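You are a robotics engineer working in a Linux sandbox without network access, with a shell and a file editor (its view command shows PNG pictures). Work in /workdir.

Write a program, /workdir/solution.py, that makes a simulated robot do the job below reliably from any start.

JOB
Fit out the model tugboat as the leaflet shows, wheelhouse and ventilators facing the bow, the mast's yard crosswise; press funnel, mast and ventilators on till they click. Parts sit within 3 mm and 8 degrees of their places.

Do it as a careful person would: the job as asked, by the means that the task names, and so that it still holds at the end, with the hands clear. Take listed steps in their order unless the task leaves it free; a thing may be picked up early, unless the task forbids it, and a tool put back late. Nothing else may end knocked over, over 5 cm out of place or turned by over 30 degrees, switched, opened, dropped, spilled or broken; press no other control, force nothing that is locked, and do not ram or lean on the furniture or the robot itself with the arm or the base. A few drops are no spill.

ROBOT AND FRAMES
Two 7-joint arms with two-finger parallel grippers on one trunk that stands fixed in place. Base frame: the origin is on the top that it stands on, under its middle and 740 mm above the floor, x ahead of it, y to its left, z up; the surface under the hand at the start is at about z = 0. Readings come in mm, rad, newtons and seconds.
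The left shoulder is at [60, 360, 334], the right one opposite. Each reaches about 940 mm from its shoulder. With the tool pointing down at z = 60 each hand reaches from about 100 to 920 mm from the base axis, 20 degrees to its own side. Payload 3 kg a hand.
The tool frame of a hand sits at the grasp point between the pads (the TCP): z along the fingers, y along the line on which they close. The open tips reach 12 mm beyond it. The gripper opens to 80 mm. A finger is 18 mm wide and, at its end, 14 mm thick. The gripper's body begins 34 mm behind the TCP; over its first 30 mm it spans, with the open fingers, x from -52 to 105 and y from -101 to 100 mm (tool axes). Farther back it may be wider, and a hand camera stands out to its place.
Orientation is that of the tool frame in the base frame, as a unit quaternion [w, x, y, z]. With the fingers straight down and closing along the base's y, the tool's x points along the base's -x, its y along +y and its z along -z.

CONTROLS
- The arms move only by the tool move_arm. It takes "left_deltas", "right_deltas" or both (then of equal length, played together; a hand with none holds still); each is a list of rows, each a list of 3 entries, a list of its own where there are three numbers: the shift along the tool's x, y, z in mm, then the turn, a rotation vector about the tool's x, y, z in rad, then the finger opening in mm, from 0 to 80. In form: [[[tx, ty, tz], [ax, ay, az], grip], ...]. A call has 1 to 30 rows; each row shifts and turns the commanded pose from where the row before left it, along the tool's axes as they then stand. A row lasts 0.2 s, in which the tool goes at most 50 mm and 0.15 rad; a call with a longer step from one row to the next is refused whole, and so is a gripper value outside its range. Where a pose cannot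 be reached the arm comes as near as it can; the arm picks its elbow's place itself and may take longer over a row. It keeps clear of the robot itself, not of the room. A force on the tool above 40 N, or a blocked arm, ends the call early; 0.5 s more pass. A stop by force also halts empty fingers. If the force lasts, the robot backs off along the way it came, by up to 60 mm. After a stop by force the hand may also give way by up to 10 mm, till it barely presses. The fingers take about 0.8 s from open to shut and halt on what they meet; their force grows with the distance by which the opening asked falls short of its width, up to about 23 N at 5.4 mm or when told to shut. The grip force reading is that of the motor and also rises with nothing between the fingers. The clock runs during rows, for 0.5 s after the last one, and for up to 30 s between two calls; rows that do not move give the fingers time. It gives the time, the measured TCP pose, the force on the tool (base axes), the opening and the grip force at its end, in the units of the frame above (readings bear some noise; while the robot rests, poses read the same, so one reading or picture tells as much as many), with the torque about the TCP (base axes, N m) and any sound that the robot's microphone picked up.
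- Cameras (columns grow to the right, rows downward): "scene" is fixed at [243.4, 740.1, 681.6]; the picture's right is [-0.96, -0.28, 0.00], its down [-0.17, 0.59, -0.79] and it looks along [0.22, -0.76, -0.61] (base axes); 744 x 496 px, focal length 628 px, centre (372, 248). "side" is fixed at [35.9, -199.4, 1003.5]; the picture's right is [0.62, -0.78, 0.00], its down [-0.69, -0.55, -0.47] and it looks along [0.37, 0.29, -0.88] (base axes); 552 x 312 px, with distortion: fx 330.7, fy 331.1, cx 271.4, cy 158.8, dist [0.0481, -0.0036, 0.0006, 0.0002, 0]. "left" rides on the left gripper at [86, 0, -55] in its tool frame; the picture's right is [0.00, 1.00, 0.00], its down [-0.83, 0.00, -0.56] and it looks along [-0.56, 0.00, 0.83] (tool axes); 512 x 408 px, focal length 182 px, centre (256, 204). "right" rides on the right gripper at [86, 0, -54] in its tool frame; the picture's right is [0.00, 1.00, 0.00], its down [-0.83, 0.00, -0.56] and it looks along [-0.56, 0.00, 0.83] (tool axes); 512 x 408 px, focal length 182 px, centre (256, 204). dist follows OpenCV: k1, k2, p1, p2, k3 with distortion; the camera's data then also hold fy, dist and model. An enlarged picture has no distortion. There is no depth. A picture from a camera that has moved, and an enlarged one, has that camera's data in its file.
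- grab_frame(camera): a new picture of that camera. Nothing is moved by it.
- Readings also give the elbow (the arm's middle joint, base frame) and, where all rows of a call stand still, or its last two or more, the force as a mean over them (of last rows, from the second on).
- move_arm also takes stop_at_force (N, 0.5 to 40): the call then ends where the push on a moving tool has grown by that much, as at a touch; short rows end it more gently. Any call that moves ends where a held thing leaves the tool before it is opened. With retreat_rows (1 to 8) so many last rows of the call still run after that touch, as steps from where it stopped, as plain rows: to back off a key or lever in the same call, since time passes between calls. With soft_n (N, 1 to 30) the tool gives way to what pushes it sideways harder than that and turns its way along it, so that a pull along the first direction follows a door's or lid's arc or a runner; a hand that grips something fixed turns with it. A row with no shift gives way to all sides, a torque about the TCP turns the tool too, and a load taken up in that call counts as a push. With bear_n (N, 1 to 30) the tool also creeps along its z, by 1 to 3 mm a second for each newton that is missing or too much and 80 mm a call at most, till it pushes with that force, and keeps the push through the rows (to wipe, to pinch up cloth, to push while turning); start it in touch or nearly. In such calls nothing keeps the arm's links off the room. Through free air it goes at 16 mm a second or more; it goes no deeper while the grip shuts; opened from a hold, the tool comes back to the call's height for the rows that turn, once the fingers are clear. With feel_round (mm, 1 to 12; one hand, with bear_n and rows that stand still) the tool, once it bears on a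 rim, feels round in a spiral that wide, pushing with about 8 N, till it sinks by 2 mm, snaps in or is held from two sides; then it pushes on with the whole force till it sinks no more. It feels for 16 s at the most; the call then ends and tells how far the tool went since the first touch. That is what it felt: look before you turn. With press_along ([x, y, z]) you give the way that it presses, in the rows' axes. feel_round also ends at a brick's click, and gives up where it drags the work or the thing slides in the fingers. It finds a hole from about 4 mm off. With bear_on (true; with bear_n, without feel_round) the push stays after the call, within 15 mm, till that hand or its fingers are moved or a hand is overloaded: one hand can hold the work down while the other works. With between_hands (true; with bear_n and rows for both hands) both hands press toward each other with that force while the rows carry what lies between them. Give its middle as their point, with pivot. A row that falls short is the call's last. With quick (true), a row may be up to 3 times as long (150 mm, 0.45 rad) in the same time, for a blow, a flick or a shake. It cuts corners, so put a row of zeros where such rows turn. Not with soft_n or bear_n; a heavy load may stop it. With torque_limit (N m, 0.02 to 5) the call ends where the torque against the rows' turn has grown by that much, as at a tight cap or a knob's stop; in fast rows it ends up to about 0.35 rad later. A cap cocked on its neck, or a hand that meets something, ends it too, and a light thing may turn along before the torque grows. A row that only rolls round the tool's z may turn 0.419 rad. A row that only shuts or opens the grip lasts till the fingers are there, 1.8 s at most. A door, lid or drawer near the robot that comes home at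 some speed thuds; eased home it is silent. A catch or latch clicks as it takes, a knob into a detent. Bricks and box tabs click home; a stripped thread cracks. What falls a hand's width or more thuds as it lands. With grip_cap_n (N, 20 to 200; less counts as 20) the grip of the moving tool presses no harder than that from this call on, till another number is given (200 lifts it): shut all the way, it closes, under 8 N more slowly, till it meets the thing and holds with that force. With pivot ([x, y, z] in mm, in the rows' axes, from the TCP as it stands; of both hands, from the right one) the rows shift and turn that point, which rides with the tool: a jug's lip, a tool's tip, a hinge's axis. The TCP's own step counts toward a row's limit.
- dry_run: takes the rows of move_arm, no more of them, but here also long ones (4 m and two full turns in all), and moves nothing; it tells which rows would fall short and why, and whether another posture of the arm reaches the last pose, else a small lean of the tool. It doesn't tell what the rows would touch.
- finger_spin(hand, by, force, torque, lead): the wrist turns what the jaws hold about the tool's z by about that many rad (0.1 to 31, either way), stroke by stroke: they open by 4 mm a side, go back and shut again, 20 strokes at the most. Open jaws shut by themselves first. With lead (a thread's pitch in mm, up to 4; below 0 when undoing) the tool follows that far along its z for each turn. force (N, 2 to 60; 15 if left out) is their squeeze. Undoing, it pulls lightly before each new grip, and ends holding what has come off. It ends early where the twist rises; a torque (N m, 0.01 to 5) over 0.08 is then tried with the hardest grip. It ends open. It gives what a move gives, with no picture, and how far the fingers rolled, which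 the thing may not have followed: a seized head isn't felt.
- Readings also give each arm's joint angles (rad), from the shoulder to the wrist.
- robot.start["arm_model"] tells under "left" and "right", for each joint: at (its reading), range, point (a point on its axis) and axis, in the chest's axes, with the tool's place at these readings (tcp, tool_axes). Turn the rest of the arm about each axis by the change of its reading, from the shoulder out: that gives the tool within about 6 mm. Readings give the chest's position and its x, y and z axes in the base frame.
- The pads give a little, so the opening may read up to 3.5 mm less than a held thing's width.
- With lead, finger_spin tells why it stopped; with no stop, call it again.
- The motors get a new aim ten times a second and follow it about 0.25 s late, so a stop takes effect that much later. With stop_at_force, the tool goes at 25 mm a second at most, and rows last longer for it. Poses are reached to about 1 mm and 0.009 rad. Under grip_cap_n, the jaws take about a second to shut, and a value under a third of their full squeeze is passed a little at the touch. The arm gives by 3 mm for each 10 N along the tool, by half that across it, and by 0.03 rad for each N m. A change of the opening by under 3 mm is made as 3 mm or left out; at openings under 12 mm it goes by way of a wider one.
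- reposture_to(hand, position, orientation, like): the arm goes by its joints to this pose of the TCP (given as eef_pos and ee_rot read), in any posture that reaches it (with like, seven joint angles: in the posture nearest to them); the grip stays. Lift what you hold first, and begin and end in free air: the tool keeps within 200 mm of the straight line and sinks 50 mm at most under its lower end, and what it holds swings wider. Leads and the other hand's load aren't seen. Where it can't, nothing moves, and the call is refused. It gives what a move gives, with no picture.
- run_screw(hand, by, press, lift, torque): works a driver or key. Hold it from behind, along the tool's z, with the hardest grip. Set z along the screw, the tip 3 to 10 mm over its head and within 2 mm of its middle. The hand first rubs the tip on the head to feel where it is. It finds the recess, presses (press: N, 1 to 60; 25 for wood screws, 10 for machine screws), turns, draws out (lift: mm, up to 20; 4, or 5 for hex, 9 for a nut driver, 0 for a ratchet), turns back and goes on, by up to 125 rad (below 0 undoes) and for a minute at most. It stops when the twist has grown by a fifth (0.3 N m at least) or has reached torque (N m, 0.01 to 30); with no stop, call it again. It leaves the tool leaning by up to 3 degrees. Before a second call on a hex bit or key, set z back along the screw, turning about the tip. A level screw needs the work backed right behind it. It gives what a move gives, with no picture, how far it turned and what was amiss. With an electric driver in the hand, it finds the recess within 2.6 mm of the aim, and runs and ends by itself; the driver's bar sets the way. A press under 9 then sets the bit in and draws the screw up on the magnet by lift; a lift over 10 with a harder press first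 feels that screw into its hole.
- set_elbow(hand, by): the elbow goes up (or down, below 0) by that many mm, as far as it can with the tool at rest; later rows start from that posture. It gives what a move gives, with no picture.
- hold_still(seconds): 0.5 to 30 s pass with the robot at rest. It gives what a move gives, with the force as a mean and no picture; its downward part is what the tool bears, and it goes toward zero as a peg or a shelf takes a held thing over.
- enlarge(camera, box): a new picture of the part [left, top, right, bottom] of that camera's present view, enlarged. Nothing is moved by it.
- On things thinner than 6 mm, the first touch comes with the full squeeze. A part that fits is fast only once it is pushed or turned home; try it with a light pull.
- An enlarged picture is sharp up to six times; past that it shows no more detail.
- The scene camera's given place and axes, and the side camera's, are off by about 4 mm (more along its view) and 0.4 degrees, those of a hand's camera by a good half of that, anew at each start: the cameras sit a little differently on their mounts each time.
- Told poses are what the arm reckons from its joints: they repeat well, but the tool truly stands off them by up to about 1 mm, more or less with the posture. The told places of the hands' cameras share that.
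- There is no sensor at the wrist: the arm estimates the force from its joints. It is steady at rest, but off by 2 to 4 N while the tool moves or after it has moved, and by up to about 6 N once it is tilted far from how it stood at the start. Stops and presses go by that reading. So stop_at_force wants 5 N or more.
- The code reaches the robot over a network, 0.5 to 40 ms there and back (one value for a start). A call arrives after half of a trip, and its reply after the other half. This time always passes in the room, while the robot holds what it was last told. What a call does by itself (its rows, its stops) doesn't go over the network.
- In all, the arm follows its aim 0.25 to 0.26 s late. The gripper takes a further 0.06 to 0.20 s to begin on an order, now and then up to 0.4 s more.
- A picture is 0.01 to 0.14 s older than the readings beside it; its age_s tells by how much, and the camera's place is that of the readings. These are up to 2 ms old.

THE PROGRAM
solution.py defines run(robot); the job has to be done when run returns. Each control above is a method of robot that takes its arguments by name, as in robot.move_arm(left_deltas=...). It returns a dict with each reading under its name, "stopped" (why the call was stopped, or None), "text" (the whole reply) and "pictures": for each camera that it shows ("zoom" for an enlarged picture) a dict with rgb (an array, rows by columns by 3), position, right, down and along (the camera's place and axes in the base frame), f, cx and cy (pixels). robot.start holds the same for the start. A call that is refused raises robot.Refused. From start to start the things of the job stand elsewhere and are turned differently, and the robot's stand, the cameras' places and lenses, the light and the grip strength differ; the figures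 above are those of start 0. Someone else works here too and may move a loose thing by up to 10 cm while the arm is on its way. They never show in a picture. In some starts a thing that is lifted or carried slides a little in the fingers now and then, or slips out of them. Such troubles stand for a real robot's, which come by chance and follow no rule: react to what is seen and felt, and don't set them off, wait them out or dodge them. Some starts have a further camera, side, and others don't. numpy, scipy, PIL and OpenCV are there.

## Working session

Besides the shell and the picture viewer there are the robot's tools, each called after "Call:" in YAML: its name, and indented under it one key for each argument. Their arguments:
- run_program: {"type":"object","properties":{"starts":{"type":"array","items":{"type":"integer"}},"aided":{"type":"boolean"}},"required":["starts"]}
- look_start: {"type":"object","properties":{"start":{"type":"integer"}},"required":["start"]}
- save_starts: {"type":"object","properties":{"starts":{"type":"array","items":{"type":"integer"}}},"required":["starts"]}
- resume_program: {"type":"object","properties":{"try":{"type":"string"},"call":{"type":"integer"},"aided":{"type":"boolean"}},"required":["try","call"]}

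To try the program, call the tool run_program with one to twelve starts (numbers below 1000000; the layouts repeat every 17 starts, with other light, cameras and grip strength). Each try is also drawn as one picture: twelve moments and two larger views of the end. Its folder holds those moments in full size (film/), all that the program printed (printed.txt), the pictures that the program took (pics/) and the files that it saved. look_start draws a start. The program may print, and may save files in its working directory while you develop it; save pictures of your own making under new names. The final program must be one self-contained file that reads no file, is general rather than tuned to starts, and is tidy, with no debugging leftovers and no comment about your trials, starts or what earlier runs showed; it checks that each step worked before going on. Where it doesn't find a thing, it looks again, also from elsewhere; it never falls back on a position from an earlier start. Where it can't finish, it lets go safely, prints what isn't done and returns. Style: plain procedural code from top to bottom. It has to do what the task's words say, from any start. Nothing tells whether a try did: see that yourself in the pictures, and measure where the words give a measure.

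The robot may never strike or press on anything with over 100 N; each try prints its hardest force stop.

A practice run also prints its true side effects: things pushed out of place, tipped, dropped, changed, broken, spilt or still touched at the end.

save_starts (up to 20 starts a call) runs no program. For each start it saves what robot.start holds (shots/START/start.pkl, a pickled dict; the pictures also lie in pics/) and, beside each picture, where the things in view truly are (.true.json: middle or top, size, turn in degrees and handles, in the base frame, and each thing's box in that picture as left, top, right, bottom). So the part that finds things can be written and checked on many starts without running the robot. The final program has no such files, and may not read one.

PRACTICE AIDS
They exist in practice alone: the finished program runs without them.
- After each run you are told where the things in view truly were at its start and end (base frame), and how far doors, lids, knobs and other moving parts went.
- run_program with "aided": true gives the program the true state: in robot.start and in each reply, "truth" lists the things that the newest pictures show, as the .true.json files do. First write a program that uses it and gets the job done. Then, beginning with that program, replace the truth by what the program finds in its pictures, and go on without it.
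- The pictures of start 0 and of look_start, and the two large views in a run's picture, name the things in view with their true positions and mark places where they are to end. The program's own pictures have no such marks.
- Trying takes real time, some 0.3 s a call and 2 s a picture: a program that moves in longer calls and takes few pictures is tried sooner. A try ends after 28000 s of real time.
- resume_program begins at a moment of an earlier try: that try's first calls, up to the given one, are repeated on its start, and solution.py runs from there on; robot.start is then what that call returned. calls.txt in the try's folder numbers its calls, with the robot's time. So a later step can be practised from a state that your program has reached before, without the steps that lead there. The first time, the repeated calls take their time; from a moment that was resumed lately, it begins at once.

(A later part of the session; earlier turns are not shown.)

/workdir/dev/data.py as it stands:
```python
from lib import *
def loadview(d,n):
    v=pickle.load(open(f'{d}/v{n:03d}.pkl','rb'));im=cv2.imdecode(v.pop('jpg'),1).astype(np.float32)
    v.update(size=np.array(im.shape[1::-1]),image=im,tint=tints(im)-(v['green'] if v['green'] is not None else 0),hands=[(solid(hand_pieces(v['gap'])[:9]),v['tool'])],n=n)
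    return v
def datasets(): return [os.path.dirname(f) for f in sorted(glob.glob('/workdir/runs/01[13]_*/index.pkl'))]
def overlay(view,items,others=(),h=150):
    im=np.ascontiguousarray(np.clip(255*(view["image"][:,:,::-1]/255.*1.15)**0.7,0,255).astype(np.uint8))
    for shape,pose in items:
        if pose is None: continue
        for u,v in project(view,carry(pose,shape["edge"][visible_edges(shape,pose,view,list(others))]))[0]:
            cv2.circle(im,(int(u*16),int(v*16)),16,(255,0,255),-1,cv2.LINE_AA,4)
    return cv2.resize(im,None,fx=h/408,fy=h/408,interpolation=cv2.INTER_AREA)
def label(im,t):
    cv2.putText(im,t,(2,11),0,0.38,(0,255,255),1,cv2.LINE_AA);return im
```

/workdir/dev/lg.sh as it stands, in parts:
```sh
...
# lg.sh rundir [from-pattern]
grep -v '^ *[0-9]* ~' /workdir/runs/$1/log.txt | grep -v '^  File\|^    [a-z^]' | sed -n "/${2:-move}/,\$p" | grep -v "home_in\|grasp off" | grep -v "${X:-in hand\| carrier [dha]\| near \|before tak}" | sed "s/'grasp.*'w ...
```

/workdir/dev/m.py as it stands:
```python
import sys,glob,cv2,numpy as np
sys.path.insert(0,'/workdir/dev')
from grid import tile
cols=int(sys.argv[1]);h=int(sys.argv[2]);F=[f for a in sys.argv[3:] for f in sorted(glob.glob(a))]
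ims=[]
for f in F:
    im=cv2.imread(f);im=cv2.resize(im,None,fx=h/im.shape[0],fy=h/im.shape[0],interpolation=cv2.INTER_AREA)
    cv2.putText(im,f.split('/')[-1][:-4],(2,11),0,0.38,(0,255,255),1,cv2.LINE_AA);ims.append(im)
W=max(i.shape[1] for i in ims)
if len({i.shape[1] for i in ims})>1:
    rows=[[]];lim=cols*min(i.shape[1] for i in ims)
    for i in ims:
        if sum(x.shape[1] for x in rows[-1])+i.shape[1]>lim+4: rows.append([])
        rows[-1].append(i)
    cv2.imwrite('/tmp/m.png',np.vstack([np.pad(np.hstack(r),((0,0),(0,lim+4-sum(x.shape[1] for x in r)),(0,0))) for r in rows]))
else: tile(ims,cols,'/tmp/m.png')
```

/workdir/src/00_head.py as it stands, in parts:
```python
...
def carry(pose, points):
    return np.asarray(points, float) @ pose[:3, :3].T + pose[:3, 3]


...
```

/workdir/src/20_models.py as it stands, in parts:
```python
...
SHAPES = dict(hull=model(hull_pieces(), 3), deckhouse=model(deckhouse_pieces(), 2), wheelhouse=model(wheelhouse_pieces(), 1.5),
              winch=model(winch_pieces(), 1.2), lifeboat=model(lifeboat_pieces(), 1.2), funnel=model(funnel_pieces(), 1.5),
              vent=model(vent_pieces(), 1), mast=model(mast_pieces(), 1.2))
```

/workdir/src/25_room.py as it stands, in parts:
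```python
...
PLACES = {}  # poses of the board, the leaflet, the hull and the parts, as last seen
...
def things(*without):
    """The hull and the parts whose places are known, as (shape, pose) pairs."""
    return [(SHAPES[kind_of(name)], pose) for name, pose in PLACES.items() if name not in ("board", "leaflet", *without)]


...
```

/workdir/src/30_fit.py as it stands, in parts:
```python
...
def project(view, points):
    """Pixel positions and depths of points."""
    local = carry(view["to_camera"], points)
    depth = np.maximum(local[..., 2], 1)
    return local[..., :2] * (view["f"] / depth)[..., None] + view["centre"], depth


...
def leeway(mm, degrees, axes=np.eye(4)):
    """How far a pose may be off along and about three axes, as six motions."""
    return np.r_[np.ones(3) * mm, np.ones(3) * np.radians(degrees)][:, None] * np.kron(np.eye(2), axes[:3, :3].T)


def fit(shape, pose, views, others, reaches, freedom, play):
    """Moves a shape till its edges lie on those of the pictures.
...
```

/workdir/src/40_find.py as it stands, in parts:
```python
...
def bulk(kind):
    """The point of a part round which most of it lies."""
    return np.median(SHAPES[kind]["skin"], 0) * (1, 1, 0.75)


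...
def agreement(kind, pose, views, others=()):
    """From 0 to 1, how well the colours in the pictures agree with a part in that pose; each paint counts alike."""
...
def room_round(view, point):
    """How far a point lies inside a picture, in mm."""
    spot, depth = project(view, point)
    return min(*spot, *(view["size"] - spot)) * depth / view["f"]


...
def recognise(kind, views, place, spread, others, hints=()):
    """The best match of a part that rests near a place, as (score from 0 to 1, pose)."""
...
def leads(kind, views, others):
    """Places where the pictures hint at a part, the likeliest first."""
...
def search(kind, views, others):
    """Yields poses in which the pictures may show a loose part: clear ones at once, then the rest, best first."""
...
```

```bash
cd /workdir && grep -v "home_in\|grasp off" runs/020_start4/log.txt | awk '$1>=770 && $1<=900' | sed "s/'grasp.*'width'/w/; s/'goal.*'hand'//; s/'//g; s/row [0-9]* ([a-z]* hand): //; s/the force on the tool changed.*/touch/" | grep -v " rep \|in hand" | cut -c1-150 | tail -48;  grep -v "home_in\|grasp off\|~\|in hand\|carrier\| near \|before tak" runs/020_start4/log.txt | awk '$1>=900 && $1<=1500' | sed "s/'grasp.*'width'/w/; s/'goal.*'hand'//; s/'//g; s/row [0-9]* ([a-z]* hand): //; s/the force on the tool changed.*/touch/" | cut -c1-130 | head -40
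```

```text
 772 ~ mov l t516.7 [398.2 29.7 310.1|-0.0 -160.1 -0.2] F [-0.2  0.3 -2.5] g 40.60   
 776 leaflet 0.90 [177.3 32.5 0.0|0.0 0.0 -1.3]
 835 ~ mov l t544.8 [304.9 409.9 379.5|-0.0 -179.7 0.2] F [-0.1  1.2  1.2] g 40.60   
 836 ~ mov l t546.2 [304.5 409.4 530.4|0.2 179.7 0.4] F [ 0.8  1.1 -1.2] g 40.60   
 837 ~ mov r t547.5 [305.6 -409.2 380.2|0.4 -179.9 -0.0] F [ 1.5 -0.5 -0.5] g 21.80   
 841 ~ mov r t551.5 [434.5 -98.4 248.2|127.4 -127.2 0.0] F [ 2.1 -2.1  0.5] g 21.80   
 842 ~ mov r t553.0 [354.3 -98.2 248.3|-126.8 127.6 -0.2] F [ 1.4 -0.3  0.2] g 21.80   
 845 inspect vent 2 0.55 [395.6 -98.5 102.9|0.2 -0.3 90.4]
 860 move vent 2 {cost: 1.17, w: 13, opening: 27, : left, final: True}
 869 ~ mov l t567.0 [304.5 409.1 530.6|0.0 179.8 0.4] F [ 0.4  0.7 -0.8] g 27.50   
 872 ~ mov r t570.6 [305.4 -409.2 379.2|0.7 -179.7 0.2] F [ 1.6 -1.   0. ] g 21.80   
 873 ~ mov r t572.0 [304.2 -409.8 530.8|0.2 179.7 -0.4] F [ 2.  -0.5 -0.9] g 21.80   
 874 ~ mov l t573.3 [304.1 409.2 380.4|0.0 179.9 0.4] F [-1.   1.7  2. ] g 27.50   
 882 ~ mov l t582.1 [403.1 -110.1 186.3|-84.3 -148.2 -8.1] F [0.5 0.6 0.7] g 27.50   
 883 before taking 0.83 0.62 [2.0 1.2 -0.0|-0.0 0.0 -0.3]
 885 ~ mov l t585.1 [396.6 -102.5 147.1|-84.9 -147.7 -8.2] F [-1.3 -0.3  0.6] g 27.50 {stop_at_force: 8}  
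 886 near vent 2 0.83 [-0.4 -0.2 -0.7|-0.3 0.5 0.2]
 887 ~ mov l t586.0 [397.6 -102.0 144.4|-84.9 -147.7 -8.2] F [-0.6  0.1  0.3] g 27.50   
 889 ~ mov l t589.6 [395.6 -97.2 116.5|-85.3 -148.1 -7.9] F [-1.7  0.8  0.8] g 27.50 {stop_at_force: 8}  
 892 ~ mov l t591.1 [394.9 -97.9 116.2|-85.6 -148.1 -8.2] F [-3.3  0.4  0.3] g 11.90   
 898 ~ mov l t594.0 [395.5 -98.1 176.0|-85.2 -148.5 -8.1] F [ 0.9 -0.4 -3.1] g 11.90   
 911 SETBACK vent 2 the boat is not where it was seen
 938 inspect vent 2 0.68 [394.7 -96.3 103.7|-0.1 -0.2 90.0]
 950 move vent 2 {cost: 1.10, w: 13, opening: 27, : left, final: True}
 986 SETBACK vent 2 the boat is not where it was seen
1014 inspect vent 2 0.70 [394.4 -96.1 104.0|-0.1 -0.1 90.4]
1029 move vent 2 {cost: 1.19, w: 13, opening: 27, : left, final: True}
1066 SETBACK vent 2 the boat is not where it was seen
1091 mount left [ 83.33   1.15 -54.9 ] 0.53
1092 board [353.59 -56.98   0.  ] 0.00 hull 310.30 [408.99 -56.04  76.  ] -0.00 0.57
1102 mount right [ 86.45  -2.95 -55.84] 0.53
1104 board [355.94 -59.58   0.  ] 0.00 hull 315.40 [409.79 -59.35  76.  ] -0.01 0.58
1130 leaflet 0.90 [176.9 32.1 0.0|0.0 0.0 -1.3]
1143 ! refused left [284.4 -331.6 147.7|0.0 180.0 0.0] [ 1.26  0.76  0.    1.42 -0.    0.96  1.26] from [0.94 0.35 0.04 1.79 0.1  
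1154 inspect lifeboat 0.82 [283.1 -290.3 9.1|0.4 0.0 83.2]
1177 inspect winch 0.67 [330.9 -179.9 9.2|0.3 0.7 -15.8]
1194 inspect mast 0.68 [211.7 -146.0 17.7|106.1 -44.9 103.8]
1248 inspect vent 2 0.33 [389.9 -99.9 115.8|-1.8 -5.9 91.0]
1285 inspect vent 2 0.35 [383.2 10.5 114.0|-5.0 11.2 179.4]
1295 inspect vent 2 0.79 [238.9 -82.9 17.5|-121.1 13.3 118.8]
1309 move vent 2 {cost: 3.82, w: 13, opening: 18, : left, final: False}
1356 ! mov l t910.8 [366.5 -156.2 94.6|138.6 -6.7 109.9] F [-0.5  2.1  3.8] g 26.70  the force on the tool passed its limit at 40 
1374 inspect vent 2 0.75 [387.9 -160.3 75.5|0.1 0.1 0.3]
1380 move vent 2 {cost: 2.40, w: 13, opening: 27, : left, final: True}
1435 down [-0.07 -0.62  0.1 ]
1439 ! mov l t983.8 [425.9 -103.5 118.0|-100.3 -101.7 -42.0] F [-2.1  5.5 15.7] g 11.90 {bear_n: 14}  heard: snap
1440 pressed True [ 0.53 -0.42 -0.9 ] [-0.3 -0.5 -0.9|-0.1 -0.3 -0.1]
1445 after vent 2 0.86 0.94 0.58 0.34
1452 inspect winch 0.70 [332.1 -179.7 9.2|0.6 -0.1 -15.6]
1453 move winch {cost: 1.00, w: 34, opening: 48, : left, final: True}
```

```bash
cd /workdir && grep -v "home_in\|grasp off\|~\|in hand\|carrier [dh]\| near \|before tak" runs/020_start4/log.txt | awk '$1>=560 && $1<=780' | sed "s/'grasp.*'width'/w/; s/'goal.*'hand'//; s/'//g; s/row [0-9]* ([a-z]* hand): //; s/the force on the tool changed.*/touch/" | cut -c1-130 | head -20; grep "inspect vent" runs/020_start4/log.txt | head -4; ls runs/020_start4/*vent2_inspect*; python dev/m.py 2 230 $(ls runs/020_start4/*vent2_inspect* | head -2); grep -h "inspect" runs/020_*/log.txt | awk '{s=($4 ~ /^0\./)?$4:$5; if (s<0.56) print}' | cut -c1-90
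```

```text
 560 carrier after 0.89 [0.2 0.2 -0.1|0.1 -0.1 -0.1]
 560 after wheelhouse 0.75 0.53 1.19 0.24
 570 inspect funnel 0.80 [154.2 13.1 13.9|66.8 71.0 -69.2]
 572 move funnel {cost: 1.86, w: 28, opening: 42, : left, final: True}
 623 ! mov l t386.7 [405.4 -59.3 156.4|-142.0 -39.7 -75.2] F [1.5 0.9 0.5] g 26.40 {stop_at_force: 8} touch
 623 down [-0.11 -0.4   2.  ]
 636 ! mov l t395.5 [405.8 -59.4 155.1|-141.9 -39.7 -75.1] F [-2.2  6.  19.1] g 26.40 {bear_n: 19}  heard: snap
 637 pressed True [ 0.29 -0.5   0.7 ] [0.0 -0.6 0.7|0.0 0.0 0.2]
 643 carrier after 0.75 [-0.6 -0.4 -0.1|-0.0 -0.0 0.1]
 643 after funnel 0.83 0.47 1.30 0.33
 661 inspect vent 1 0.63 [230.1 192.9 17.4|-84.7 58.5 83.6]
 663 move vent 1 {cost: 3.36, w: 13, opening: 18, : right, final: True}
 669 ! refused right [225.0 232.7 225.9|93.1 137.1 -25.0] [ 0.59  0.79  1.    1.52 -0.65  1.58 -3.39] from [ 0.85  0.44  0.34  1.7
 724 ! mov r t472.6 [396.5 -107.1 117.7|-76.5 -88.2 -54.4] F [-0.2 -0.9  0.3] g 11.60 {stop_at_force: 8} touch
 724 down [ 0.74 -0.16  0.45]
 729 ! mov r t475.5 [396.4 -106.7 116.6|-76.2 -88.0 -54.6] F [-2.  -2.3 11.2] g 11.60 {bear_n: 14}  heard: snap
 730 pressed True [ 0.64  0.24 -0.65] [0.3 -0.6 -0.7|-0.2 -0.1 0.0]
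 734 carrier after 0.89 [-0.2 -0.3 -0.2|-0.2 0.0 0.2]
 734 after vent 1 0.87 0.67 0.33 0.52
 746 inspect vent 2 0.45 [545.4 178.9 4.1|10.9 -58.2 166.5]
 283 inspect vent 1 0.63 [230.1 192.9 17.3|-84.7 58.5 83.6]
 378 inspect vent 2 0.39 [219.0 227.0 19.4|-16.8 132.6 -94.0]
 397 inspect vent 2 0.20 [147.0 21.7 0.2|1.9 0.1 -88.2]
 405 inspect vent 2 0.54 [543.0 182.5 6.2|72.8 -9.9 28.1]
runs/020_start4/s032_vent2_inspect.jpg
runs/020_start4/s034_vent2_inspect.jpg
runs/020_start4/s036_vent2_inspect.jpg
runs/020_start4/s088_vent2_inspect.jpg
runs/020_start4/s102_vent2_inspect.jpg
runs/020_start4/s110_vent2_inspect.jpg
runs/020_start4/s118_vent2_inspect.jpg
runs/020_start4/s148_vent2_inspect.jpg
runs/020_start4/s150_vent2_inspect.jpg
runs/020_start4/s152_vent2_inspect.jpg
runs/020_start4/s159_vent2_inspect.jpg
1653 inspect mast 0.19 [114.7 -125.5 13.5|97.7 48.9 -87.4]
 455 inspect wheelhouse 0.11 [214.2 -218.6 23.1|64.7 69.2 66.9]
1325 inspect winch 0.49 [208.8 -7.5 7.2|-0.6 -3.1 -120.3]
 765 inspect vent 2 0.52 [172.8 157.8 6.5|23.4 -114.2 119.5]
 378 inspect vent 2 0.39 [219.0 227.0 19.4|-16.8 132.6 -94.0]
 397 inspect vent 2 0.20 [147.0 21.7 0.2|1.9 0.1 -88.2]
 405 inspect vent 2 0.54 [543.0 182.5 6.2|72.8 -9.9 28.1]
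 746 inspect vent 2 0.45 [545.4 178.9 4.1|10.9 -58.2 166.5]
 845 inspect vent 2 0.55 [395.6 -98.5 102.9|0.2 -0.3 90.4]
1248 inspect vent 2 0.33 [389.9 -99.9 115.8|-1.8 -5.9 91.0]
1285 inspect vent 2 0.35 [383.2 10.5 114.0|-5.0 11.2 179.4]
1017 inspect winch 0.40 [251.3 -113.3 40.5|-1.7 155.7 10.8]
1379 inspect mast 0.19 [235.2 -437.9 14.0|2.8 87.8 3.4]
1563 inspect mast 0.10 [300.7 -443.0 9.8|-114.6 -4.5 118.2]
 252 inspect winch 0.40 [378.8 -175.3 39.7|-118.3 -117.3 -16.1]
 273 inspect winch 0.53 [273.0 36.7 7.3|-1.2 2.8 -160.4]
1085 inspect vent 2 0.51 [133.4 195.3 8.0|-45.7 80.8 45.2]
```

View /tmp/m.png

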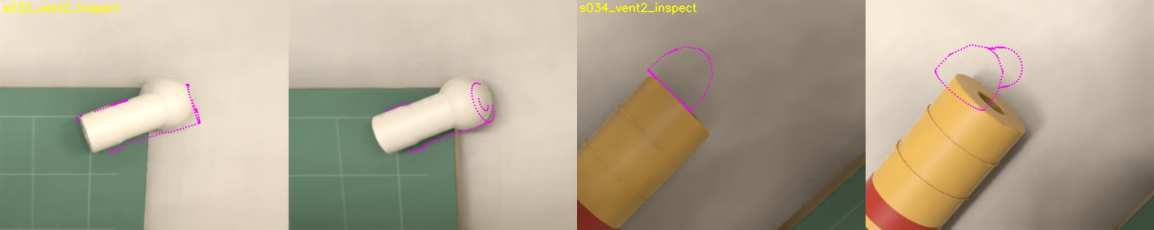

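```bash
cd /workdir/dev && export OMP_NUM_THREADS=1 OPENBLAS_NUM_THREADS=1 && cat > t3.py <<'E'
from data import *
d='../runs/020_start4';V=[loadview(d,n) for n in range(5,17)];PLACES.update(loadview(d,31)['places']);PLACES.pop('vent 2',None);print(list(PLACES))
for l in leads('vent',V,things())[:12]:
    s,P=recognise('vent',V,l,8+.35*SHAPES['vent']['radius'],things());print(l.round(),'%.2f'%s,carry(P,bulk('vent')).round())
s,P=recognise('vent',V,np.array([220,-80,9.]),14,things());print(s,P[:3,3])
E
python t3.py
```

```text
['board', 'hull', 'leaflet', 'deckhouse', 'funnel', 'wheelhouse', 'lifeboat', 'winch', 'mast', 'vent 1']
[230. -80.   9.] 0.46 [222. -81.  14.]
[177. -59.   0.] 0.19 [170. -47.  28.]
[209. -71.   0.] 0.49 [222. -81.  14.]
[551. 239.   0.] 0.00 [552. 244.   6.]
[549. 424.   0.] 0.01 [551. 419.   8.]
[174.  13.   0.] 0.44 [163.  19.  17.]
[549. 376.   0.] 0.01 [556. 362.   8.]
[464. 229.   0.] 0.34 [467. 224.  12.]
[ 554. -531.    0.] 0.04 [ 557. -518.    6.]
[233. 228.   0.] 0.45 [223. 214.  20.]
[ 553. -487.    0.] 0.05 [ 551. -501.    8.]
[520. 173.   0.] 0.42 [538. 178.  17.]
0.41661704759948426 [238.46 -85.02  15.58]
```

```bash
cd /workdir/dev && export OMP_NUM_THREADS=1 OPENBLAS_NUM_THREADS=1 && ls ../runs/020_start4/s0[0-3]*; cat > t3.py <<'E'
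from data import *
d='../runs/020_start4';V=[loadview(d,n) for n in range(5,17)];PLACES.update(loadview(d,31)['places']);PLACES.pop('vent 2',None)
print([v['hand'][0]+str(int(v['f'])) for v in V])
for P in islice(search('vent',V,things()),5): print(carry(P,bulk('vent')).round())
s,P=recognise('vent',V,np.array([230,-80,9.]),14,things());ims=[]
for v in V:
    if room_round(v,P[:3,3])>0:
        print(fit(SHAPES['vent'],P,[v],things(),(2,1.5,1),leeway(3,12),.7)[1],agreement('vent',P,[v]))
        im=overlay(v,[(SHAPES['vent'],P)],h=408);x,y=project(v,carry(P,bulk('vent')))[0].astype(int)+100;im=np.pad(im,((100,100),(100,100),(0,0)));ims.append(cv2.resize(im[y-70:y+70,x-70:x+70],(280,280)))
cv2.imwrite('/tmp/m.png',np.hstack(ims))
E
python t3.py
```

```text
../runs/020_start4/s018_deckhouse_inspect.jpg
../runs/020_start4/s020_funnel_inspect.jpg
../runs/020_start4/s022_wheelhouse_inspect.jpg
../runs/020_start4/s024_lifeboat_inspect.jpg
../runs/020_start4/s026_winch_inspect.jpg
../runs/020_start4/s028_mast_inspect.jpg
../runs/020_start4/s030_vent1_inspect.jpg
../runs/020_start4/s032_vent2_inspect.jpg
../runs/020_start4/s034_vent2_inspect.jpg
../runs/020_start4/s036_vent2_inspect.jpg
../runs/020_start4/s037_deckhouse_take.jpg
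../runs/020_start4/s038_deckhouse_near.jpg
../runs/020_start4/s039_deckhouse_open.jpg
['r449', 'r650', 'r683', 'r451', 'r650', 'r683', 'l449', 'l650', 'l678', 'l449', 'l650', 'l680']
[222. -81.  14.]
[223. 214.  20.]
[163.  19.  17.]
[538. 178.  17.]
[365.  30.  93.]
0.6760438754004575 0.4015157589519298
0.6314993615312319 0.5186284586106051
0.7112046123889328 0.5924325506241892
0.5859162614064727 0.6267282008072448
```

View /tmp/m.png

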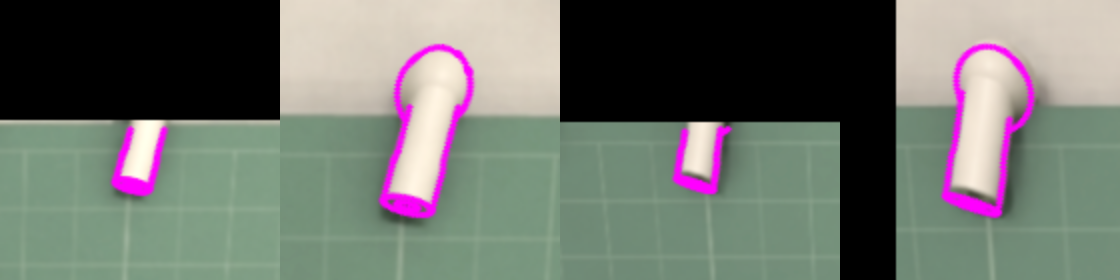

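```bash
cd /workdir && awk '$1>=283 && $1<=380' runs/020_start4/log.txt | cut -c1-140 | head; cd dev; export OMP_NUM_THREADS=1 OPENBLAS_NUM_THREADS=1; cat > t3.py <<'E'
from data import *
d='../runs/020_start4';V=[loadview(d,n) for n in range(5,17)]
v=loadview(d,30);PLACES.update(v['places']);print({k:p[:3,3].round().tolist() for k,p in PLACES.items()})
v=loadview(d,31);print({k:p[:3,3].round().tolist() for k,p in v['places'].items() if 'vent' in k})
print([v['green'].round(2) for v in V[::6]],[ (v['to_camera']-loadview(d,n)['to_camera']).max() for v,n in zip(V[:1],[5])])
E
python t3.py
```

```text
 283 inspect vent 1 0.63 [230.1 192.9 17.3|-84.7 58.5 83.6]
 372 ~ rep r t193.7 [267.4 171.2 136.4|-0.0 -160.3 0.2] F [-0.1 -0.4 -0.9] g 80.00   
 373 ~ mov r t194.4 [267.5 171.2 137.1|0.3 -159.6 -0.2] F [ 0.2 -0.2 -1.5] g 80.00   
 375 ~ mov r t195.8 [268.0 250.6 136.6|-0.5 -160.1 0.3] F [ 0.9 -0.8 -0.3] g 80.00   
 378 inspect vent 2 0.39 [219.0 227.0 19.4|-16.8 132.6 -94.0]
{'board': [356.0, -60.0, 0.0], 'hull': [409.0, -59.0, 75.0], 'leaflet': [533.0, -27.0, 0.0], 'deckhouse': [417.0, 219.0, 11.0], 'funnel': [154.0, 13.0, 14.0], 'wheelhouse': [484.0, -292.0, 9.0], 'lifeboat': [285.0, -290.0, 9.0], 'winch': [332.0, -180.0, 9.0], 'mast': [213.0, -145.0, 17.0], 'vent 1': [227.0, 194.0, 16.0]}
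{'vent 1': [230.0, 193.0, 17.0], 'vent 2': [220.0, 229.0, 21.0]}
[array([-0.28, -0.24,  4.31], dtype=float32), array([-0.27, -0.22,  4.35], dtype=float32)] [np.float64(0.0)]
```

```bash
cd /workdir && grep -v "home_in\|grasp off\|~\|in hand\|carrier\| near \|before tak" runs/020_start9/log.txt | awk '$1>=600 && $1<=1500' | sed "s/'grasp.*'width'/w/; s/'goal.*'hand'//; s/'//g; s/row [0-9]* ([a-z]* hand): //; s/the force on the tool changed.*/touch/" | cut -c1-140 | head -44
```

```text
 648 ! mov r t377.2 [363.1 -3.7 157.0|50.7 -118.1 25.8] F [-0.1 -0.2  3. ] g 26.90 {stop_at_force: 8} touch
 648 down [ 0.11 -0.14  2.73]
 663 ! mov r t385.9 [363.2 -3.2 155.5|50.6 -117.8 25.8] F [-2.2 -4.3 18.4] g 26.60 {bear_n: 19}  heard: snap
 664 pressed True [0.21 0.36 1.23] [-0.0 -0.2 1.4|0.1 -0.5 0.0]
 669 after funnel 0.83 0.23 1.57 0.35
 687 inspect vent 1 0.67 [266.0 2.9 16.6|39.5 82.1 -40.2]
 691 move vent 1 None
 712 inspect winch 0.59 [274.1 35.7 9.5|1.6 -1.5 -160.7]
 764 ! mov l t476.0 [184.1 -61.1 29.7|-75.3 -130.5 -22.3] F [-0.4 -0.6  0.2] g 33.60 {stop_at_force: 6} touch
 778 inspect vent 1 0.66 [266.0 3.2 16.6|39.5 82.1 -40.3]
 785 move vent 1 None
 836 ! mov l t515.1 [297.1 -42.8 87.5|169.1 -0.2 61.8] F [ 0.2 -1.8  4.2] g 48.70  the force on the tool passed its limit at 40 N (the readi
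 836 ! no way left 2 35 35 [296.8 -42.6 82.2|169.1 -0.0 61.6] [ 1.17  0.29 -0.03  2.48 -1.5   0.62 -0.61]
 870 ! mov r t546.2 [295.5 -41.0 24.6|168.8 0.0 61.6] F [-1.5 -3.5 -0.5] g 0.00 {stop_at_force: 5} touch
 870 push vent 1 [295.5 -41.7 22.2|169.1 -0.0 61.6] [-23.5  40.7   0. ] 2.39
 888 inspect vent 1 0.76 [275.3 46.9 17.0|80.2 61.0 -80.7]
 899 move vent 1 {cost: 3.07, w: 38, opening: 43, : right, final: False}
 939 ! mov r t595.1 [227.9 95.2 25.4|142.9 -83.2 23.4] F [ 0.5 -2.   0.7] g 36.70 {stop_at_force: 6} touch
 950 inspect vent 1 0.80 [245.0 101.0 16.9|110.5 28.7 -111.5]
 953 move vent 1 {cost: 4.07, w: 18, opening: 23, : right, final: True}
1003 down [-0.14  0.85 -0.35]
1013 ! mov r t651.4 [375.8 -50.8 131.3|-73.3 -72.6 -64.8] F [-2.4 -1.7 18.6] g 16.00 {bear_n: 19}  heard: snap
1014 pressed True [ 0.16  1.75 -1.95] [0.2 -0.1 -1.4|-0.0 3.5 0.2]
1021 after vent 1 0.89 0.75 0.56 2.49
1032 inspect vent 2 0.77 [139.9 191.7 5.6|-33.6 61.4 19.8]
1036 move vent 2 None
1070 ! mov r t694.4 [187.5 194.4 21.5|155.8 -90.1 -0.2] F [ 1.1 -0.9  1.9] g 0.00 {stop_at_force: 5} touch
1070 push vent 2 [186.9 194.7 21.0|-155.9 90.0 0.0] [-23.38  13.5    0.  ] 0.50
1085 inspect vent 2 0.51 [133.4 195.3 8.0|-45.7 80.8 45.2]
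1090 move vent 2 None
1136 ! mov r t740.1 [147.6 177.1 14.7|-166.0 44.5 29.5] F [ 0.9 -0.6  2.6] g 0.00 {stop_at_force: 5} touch
1136 push vent 2 [147.0 177.3 13.5|-166.5 44.6 29.4] [-23.5  40.7   0. ] 1.23
1145 ! refused right [188.7 233.7 124.9|-157.2 65.1 27.7] [ 1.37  0.43 -0.03  2.1   0.66  0.52 -1.58] from [ 1.22  0.42  0.2   2.18  0.55  0
1155 inspect vent 2 0.68 [115.6 241.0 7.9|-1.0 89.2 -1.2]
1159 move vent 2 None
1168 SETBACK vent 2 no arm gets there
1177 ! refused right [193.1 239.0 124.9|-157.2 65.1 27.7] [ 1.36  0.45 -0.03  2.07  0.65  0.53 -1.58] from [ 1.21  0.29  0.22  2.35  0.65  0
1186 inspect vent 2 0.69 [115.2 241.0 8.1|-1.7 89.4 -1.3]
1190 move vent 2 None
1199 SETBACK vent 2 no arm gets there
1209 ! refused right [192.7 239.1 125.0|-157.2 65.1 27.7] [ 1.36  0.45 -0.03  2.07  0.65  0.53 -1.58] from [ 1.18  0.3   0.24  2.33  0.61  0
1218 inspect vent 2 0.69 [115.5 241.0 8.0|-1.8 89.3 -1.5]
1222 move vent 2 None
1229 SETBACK vent 2 no arm gets there
```

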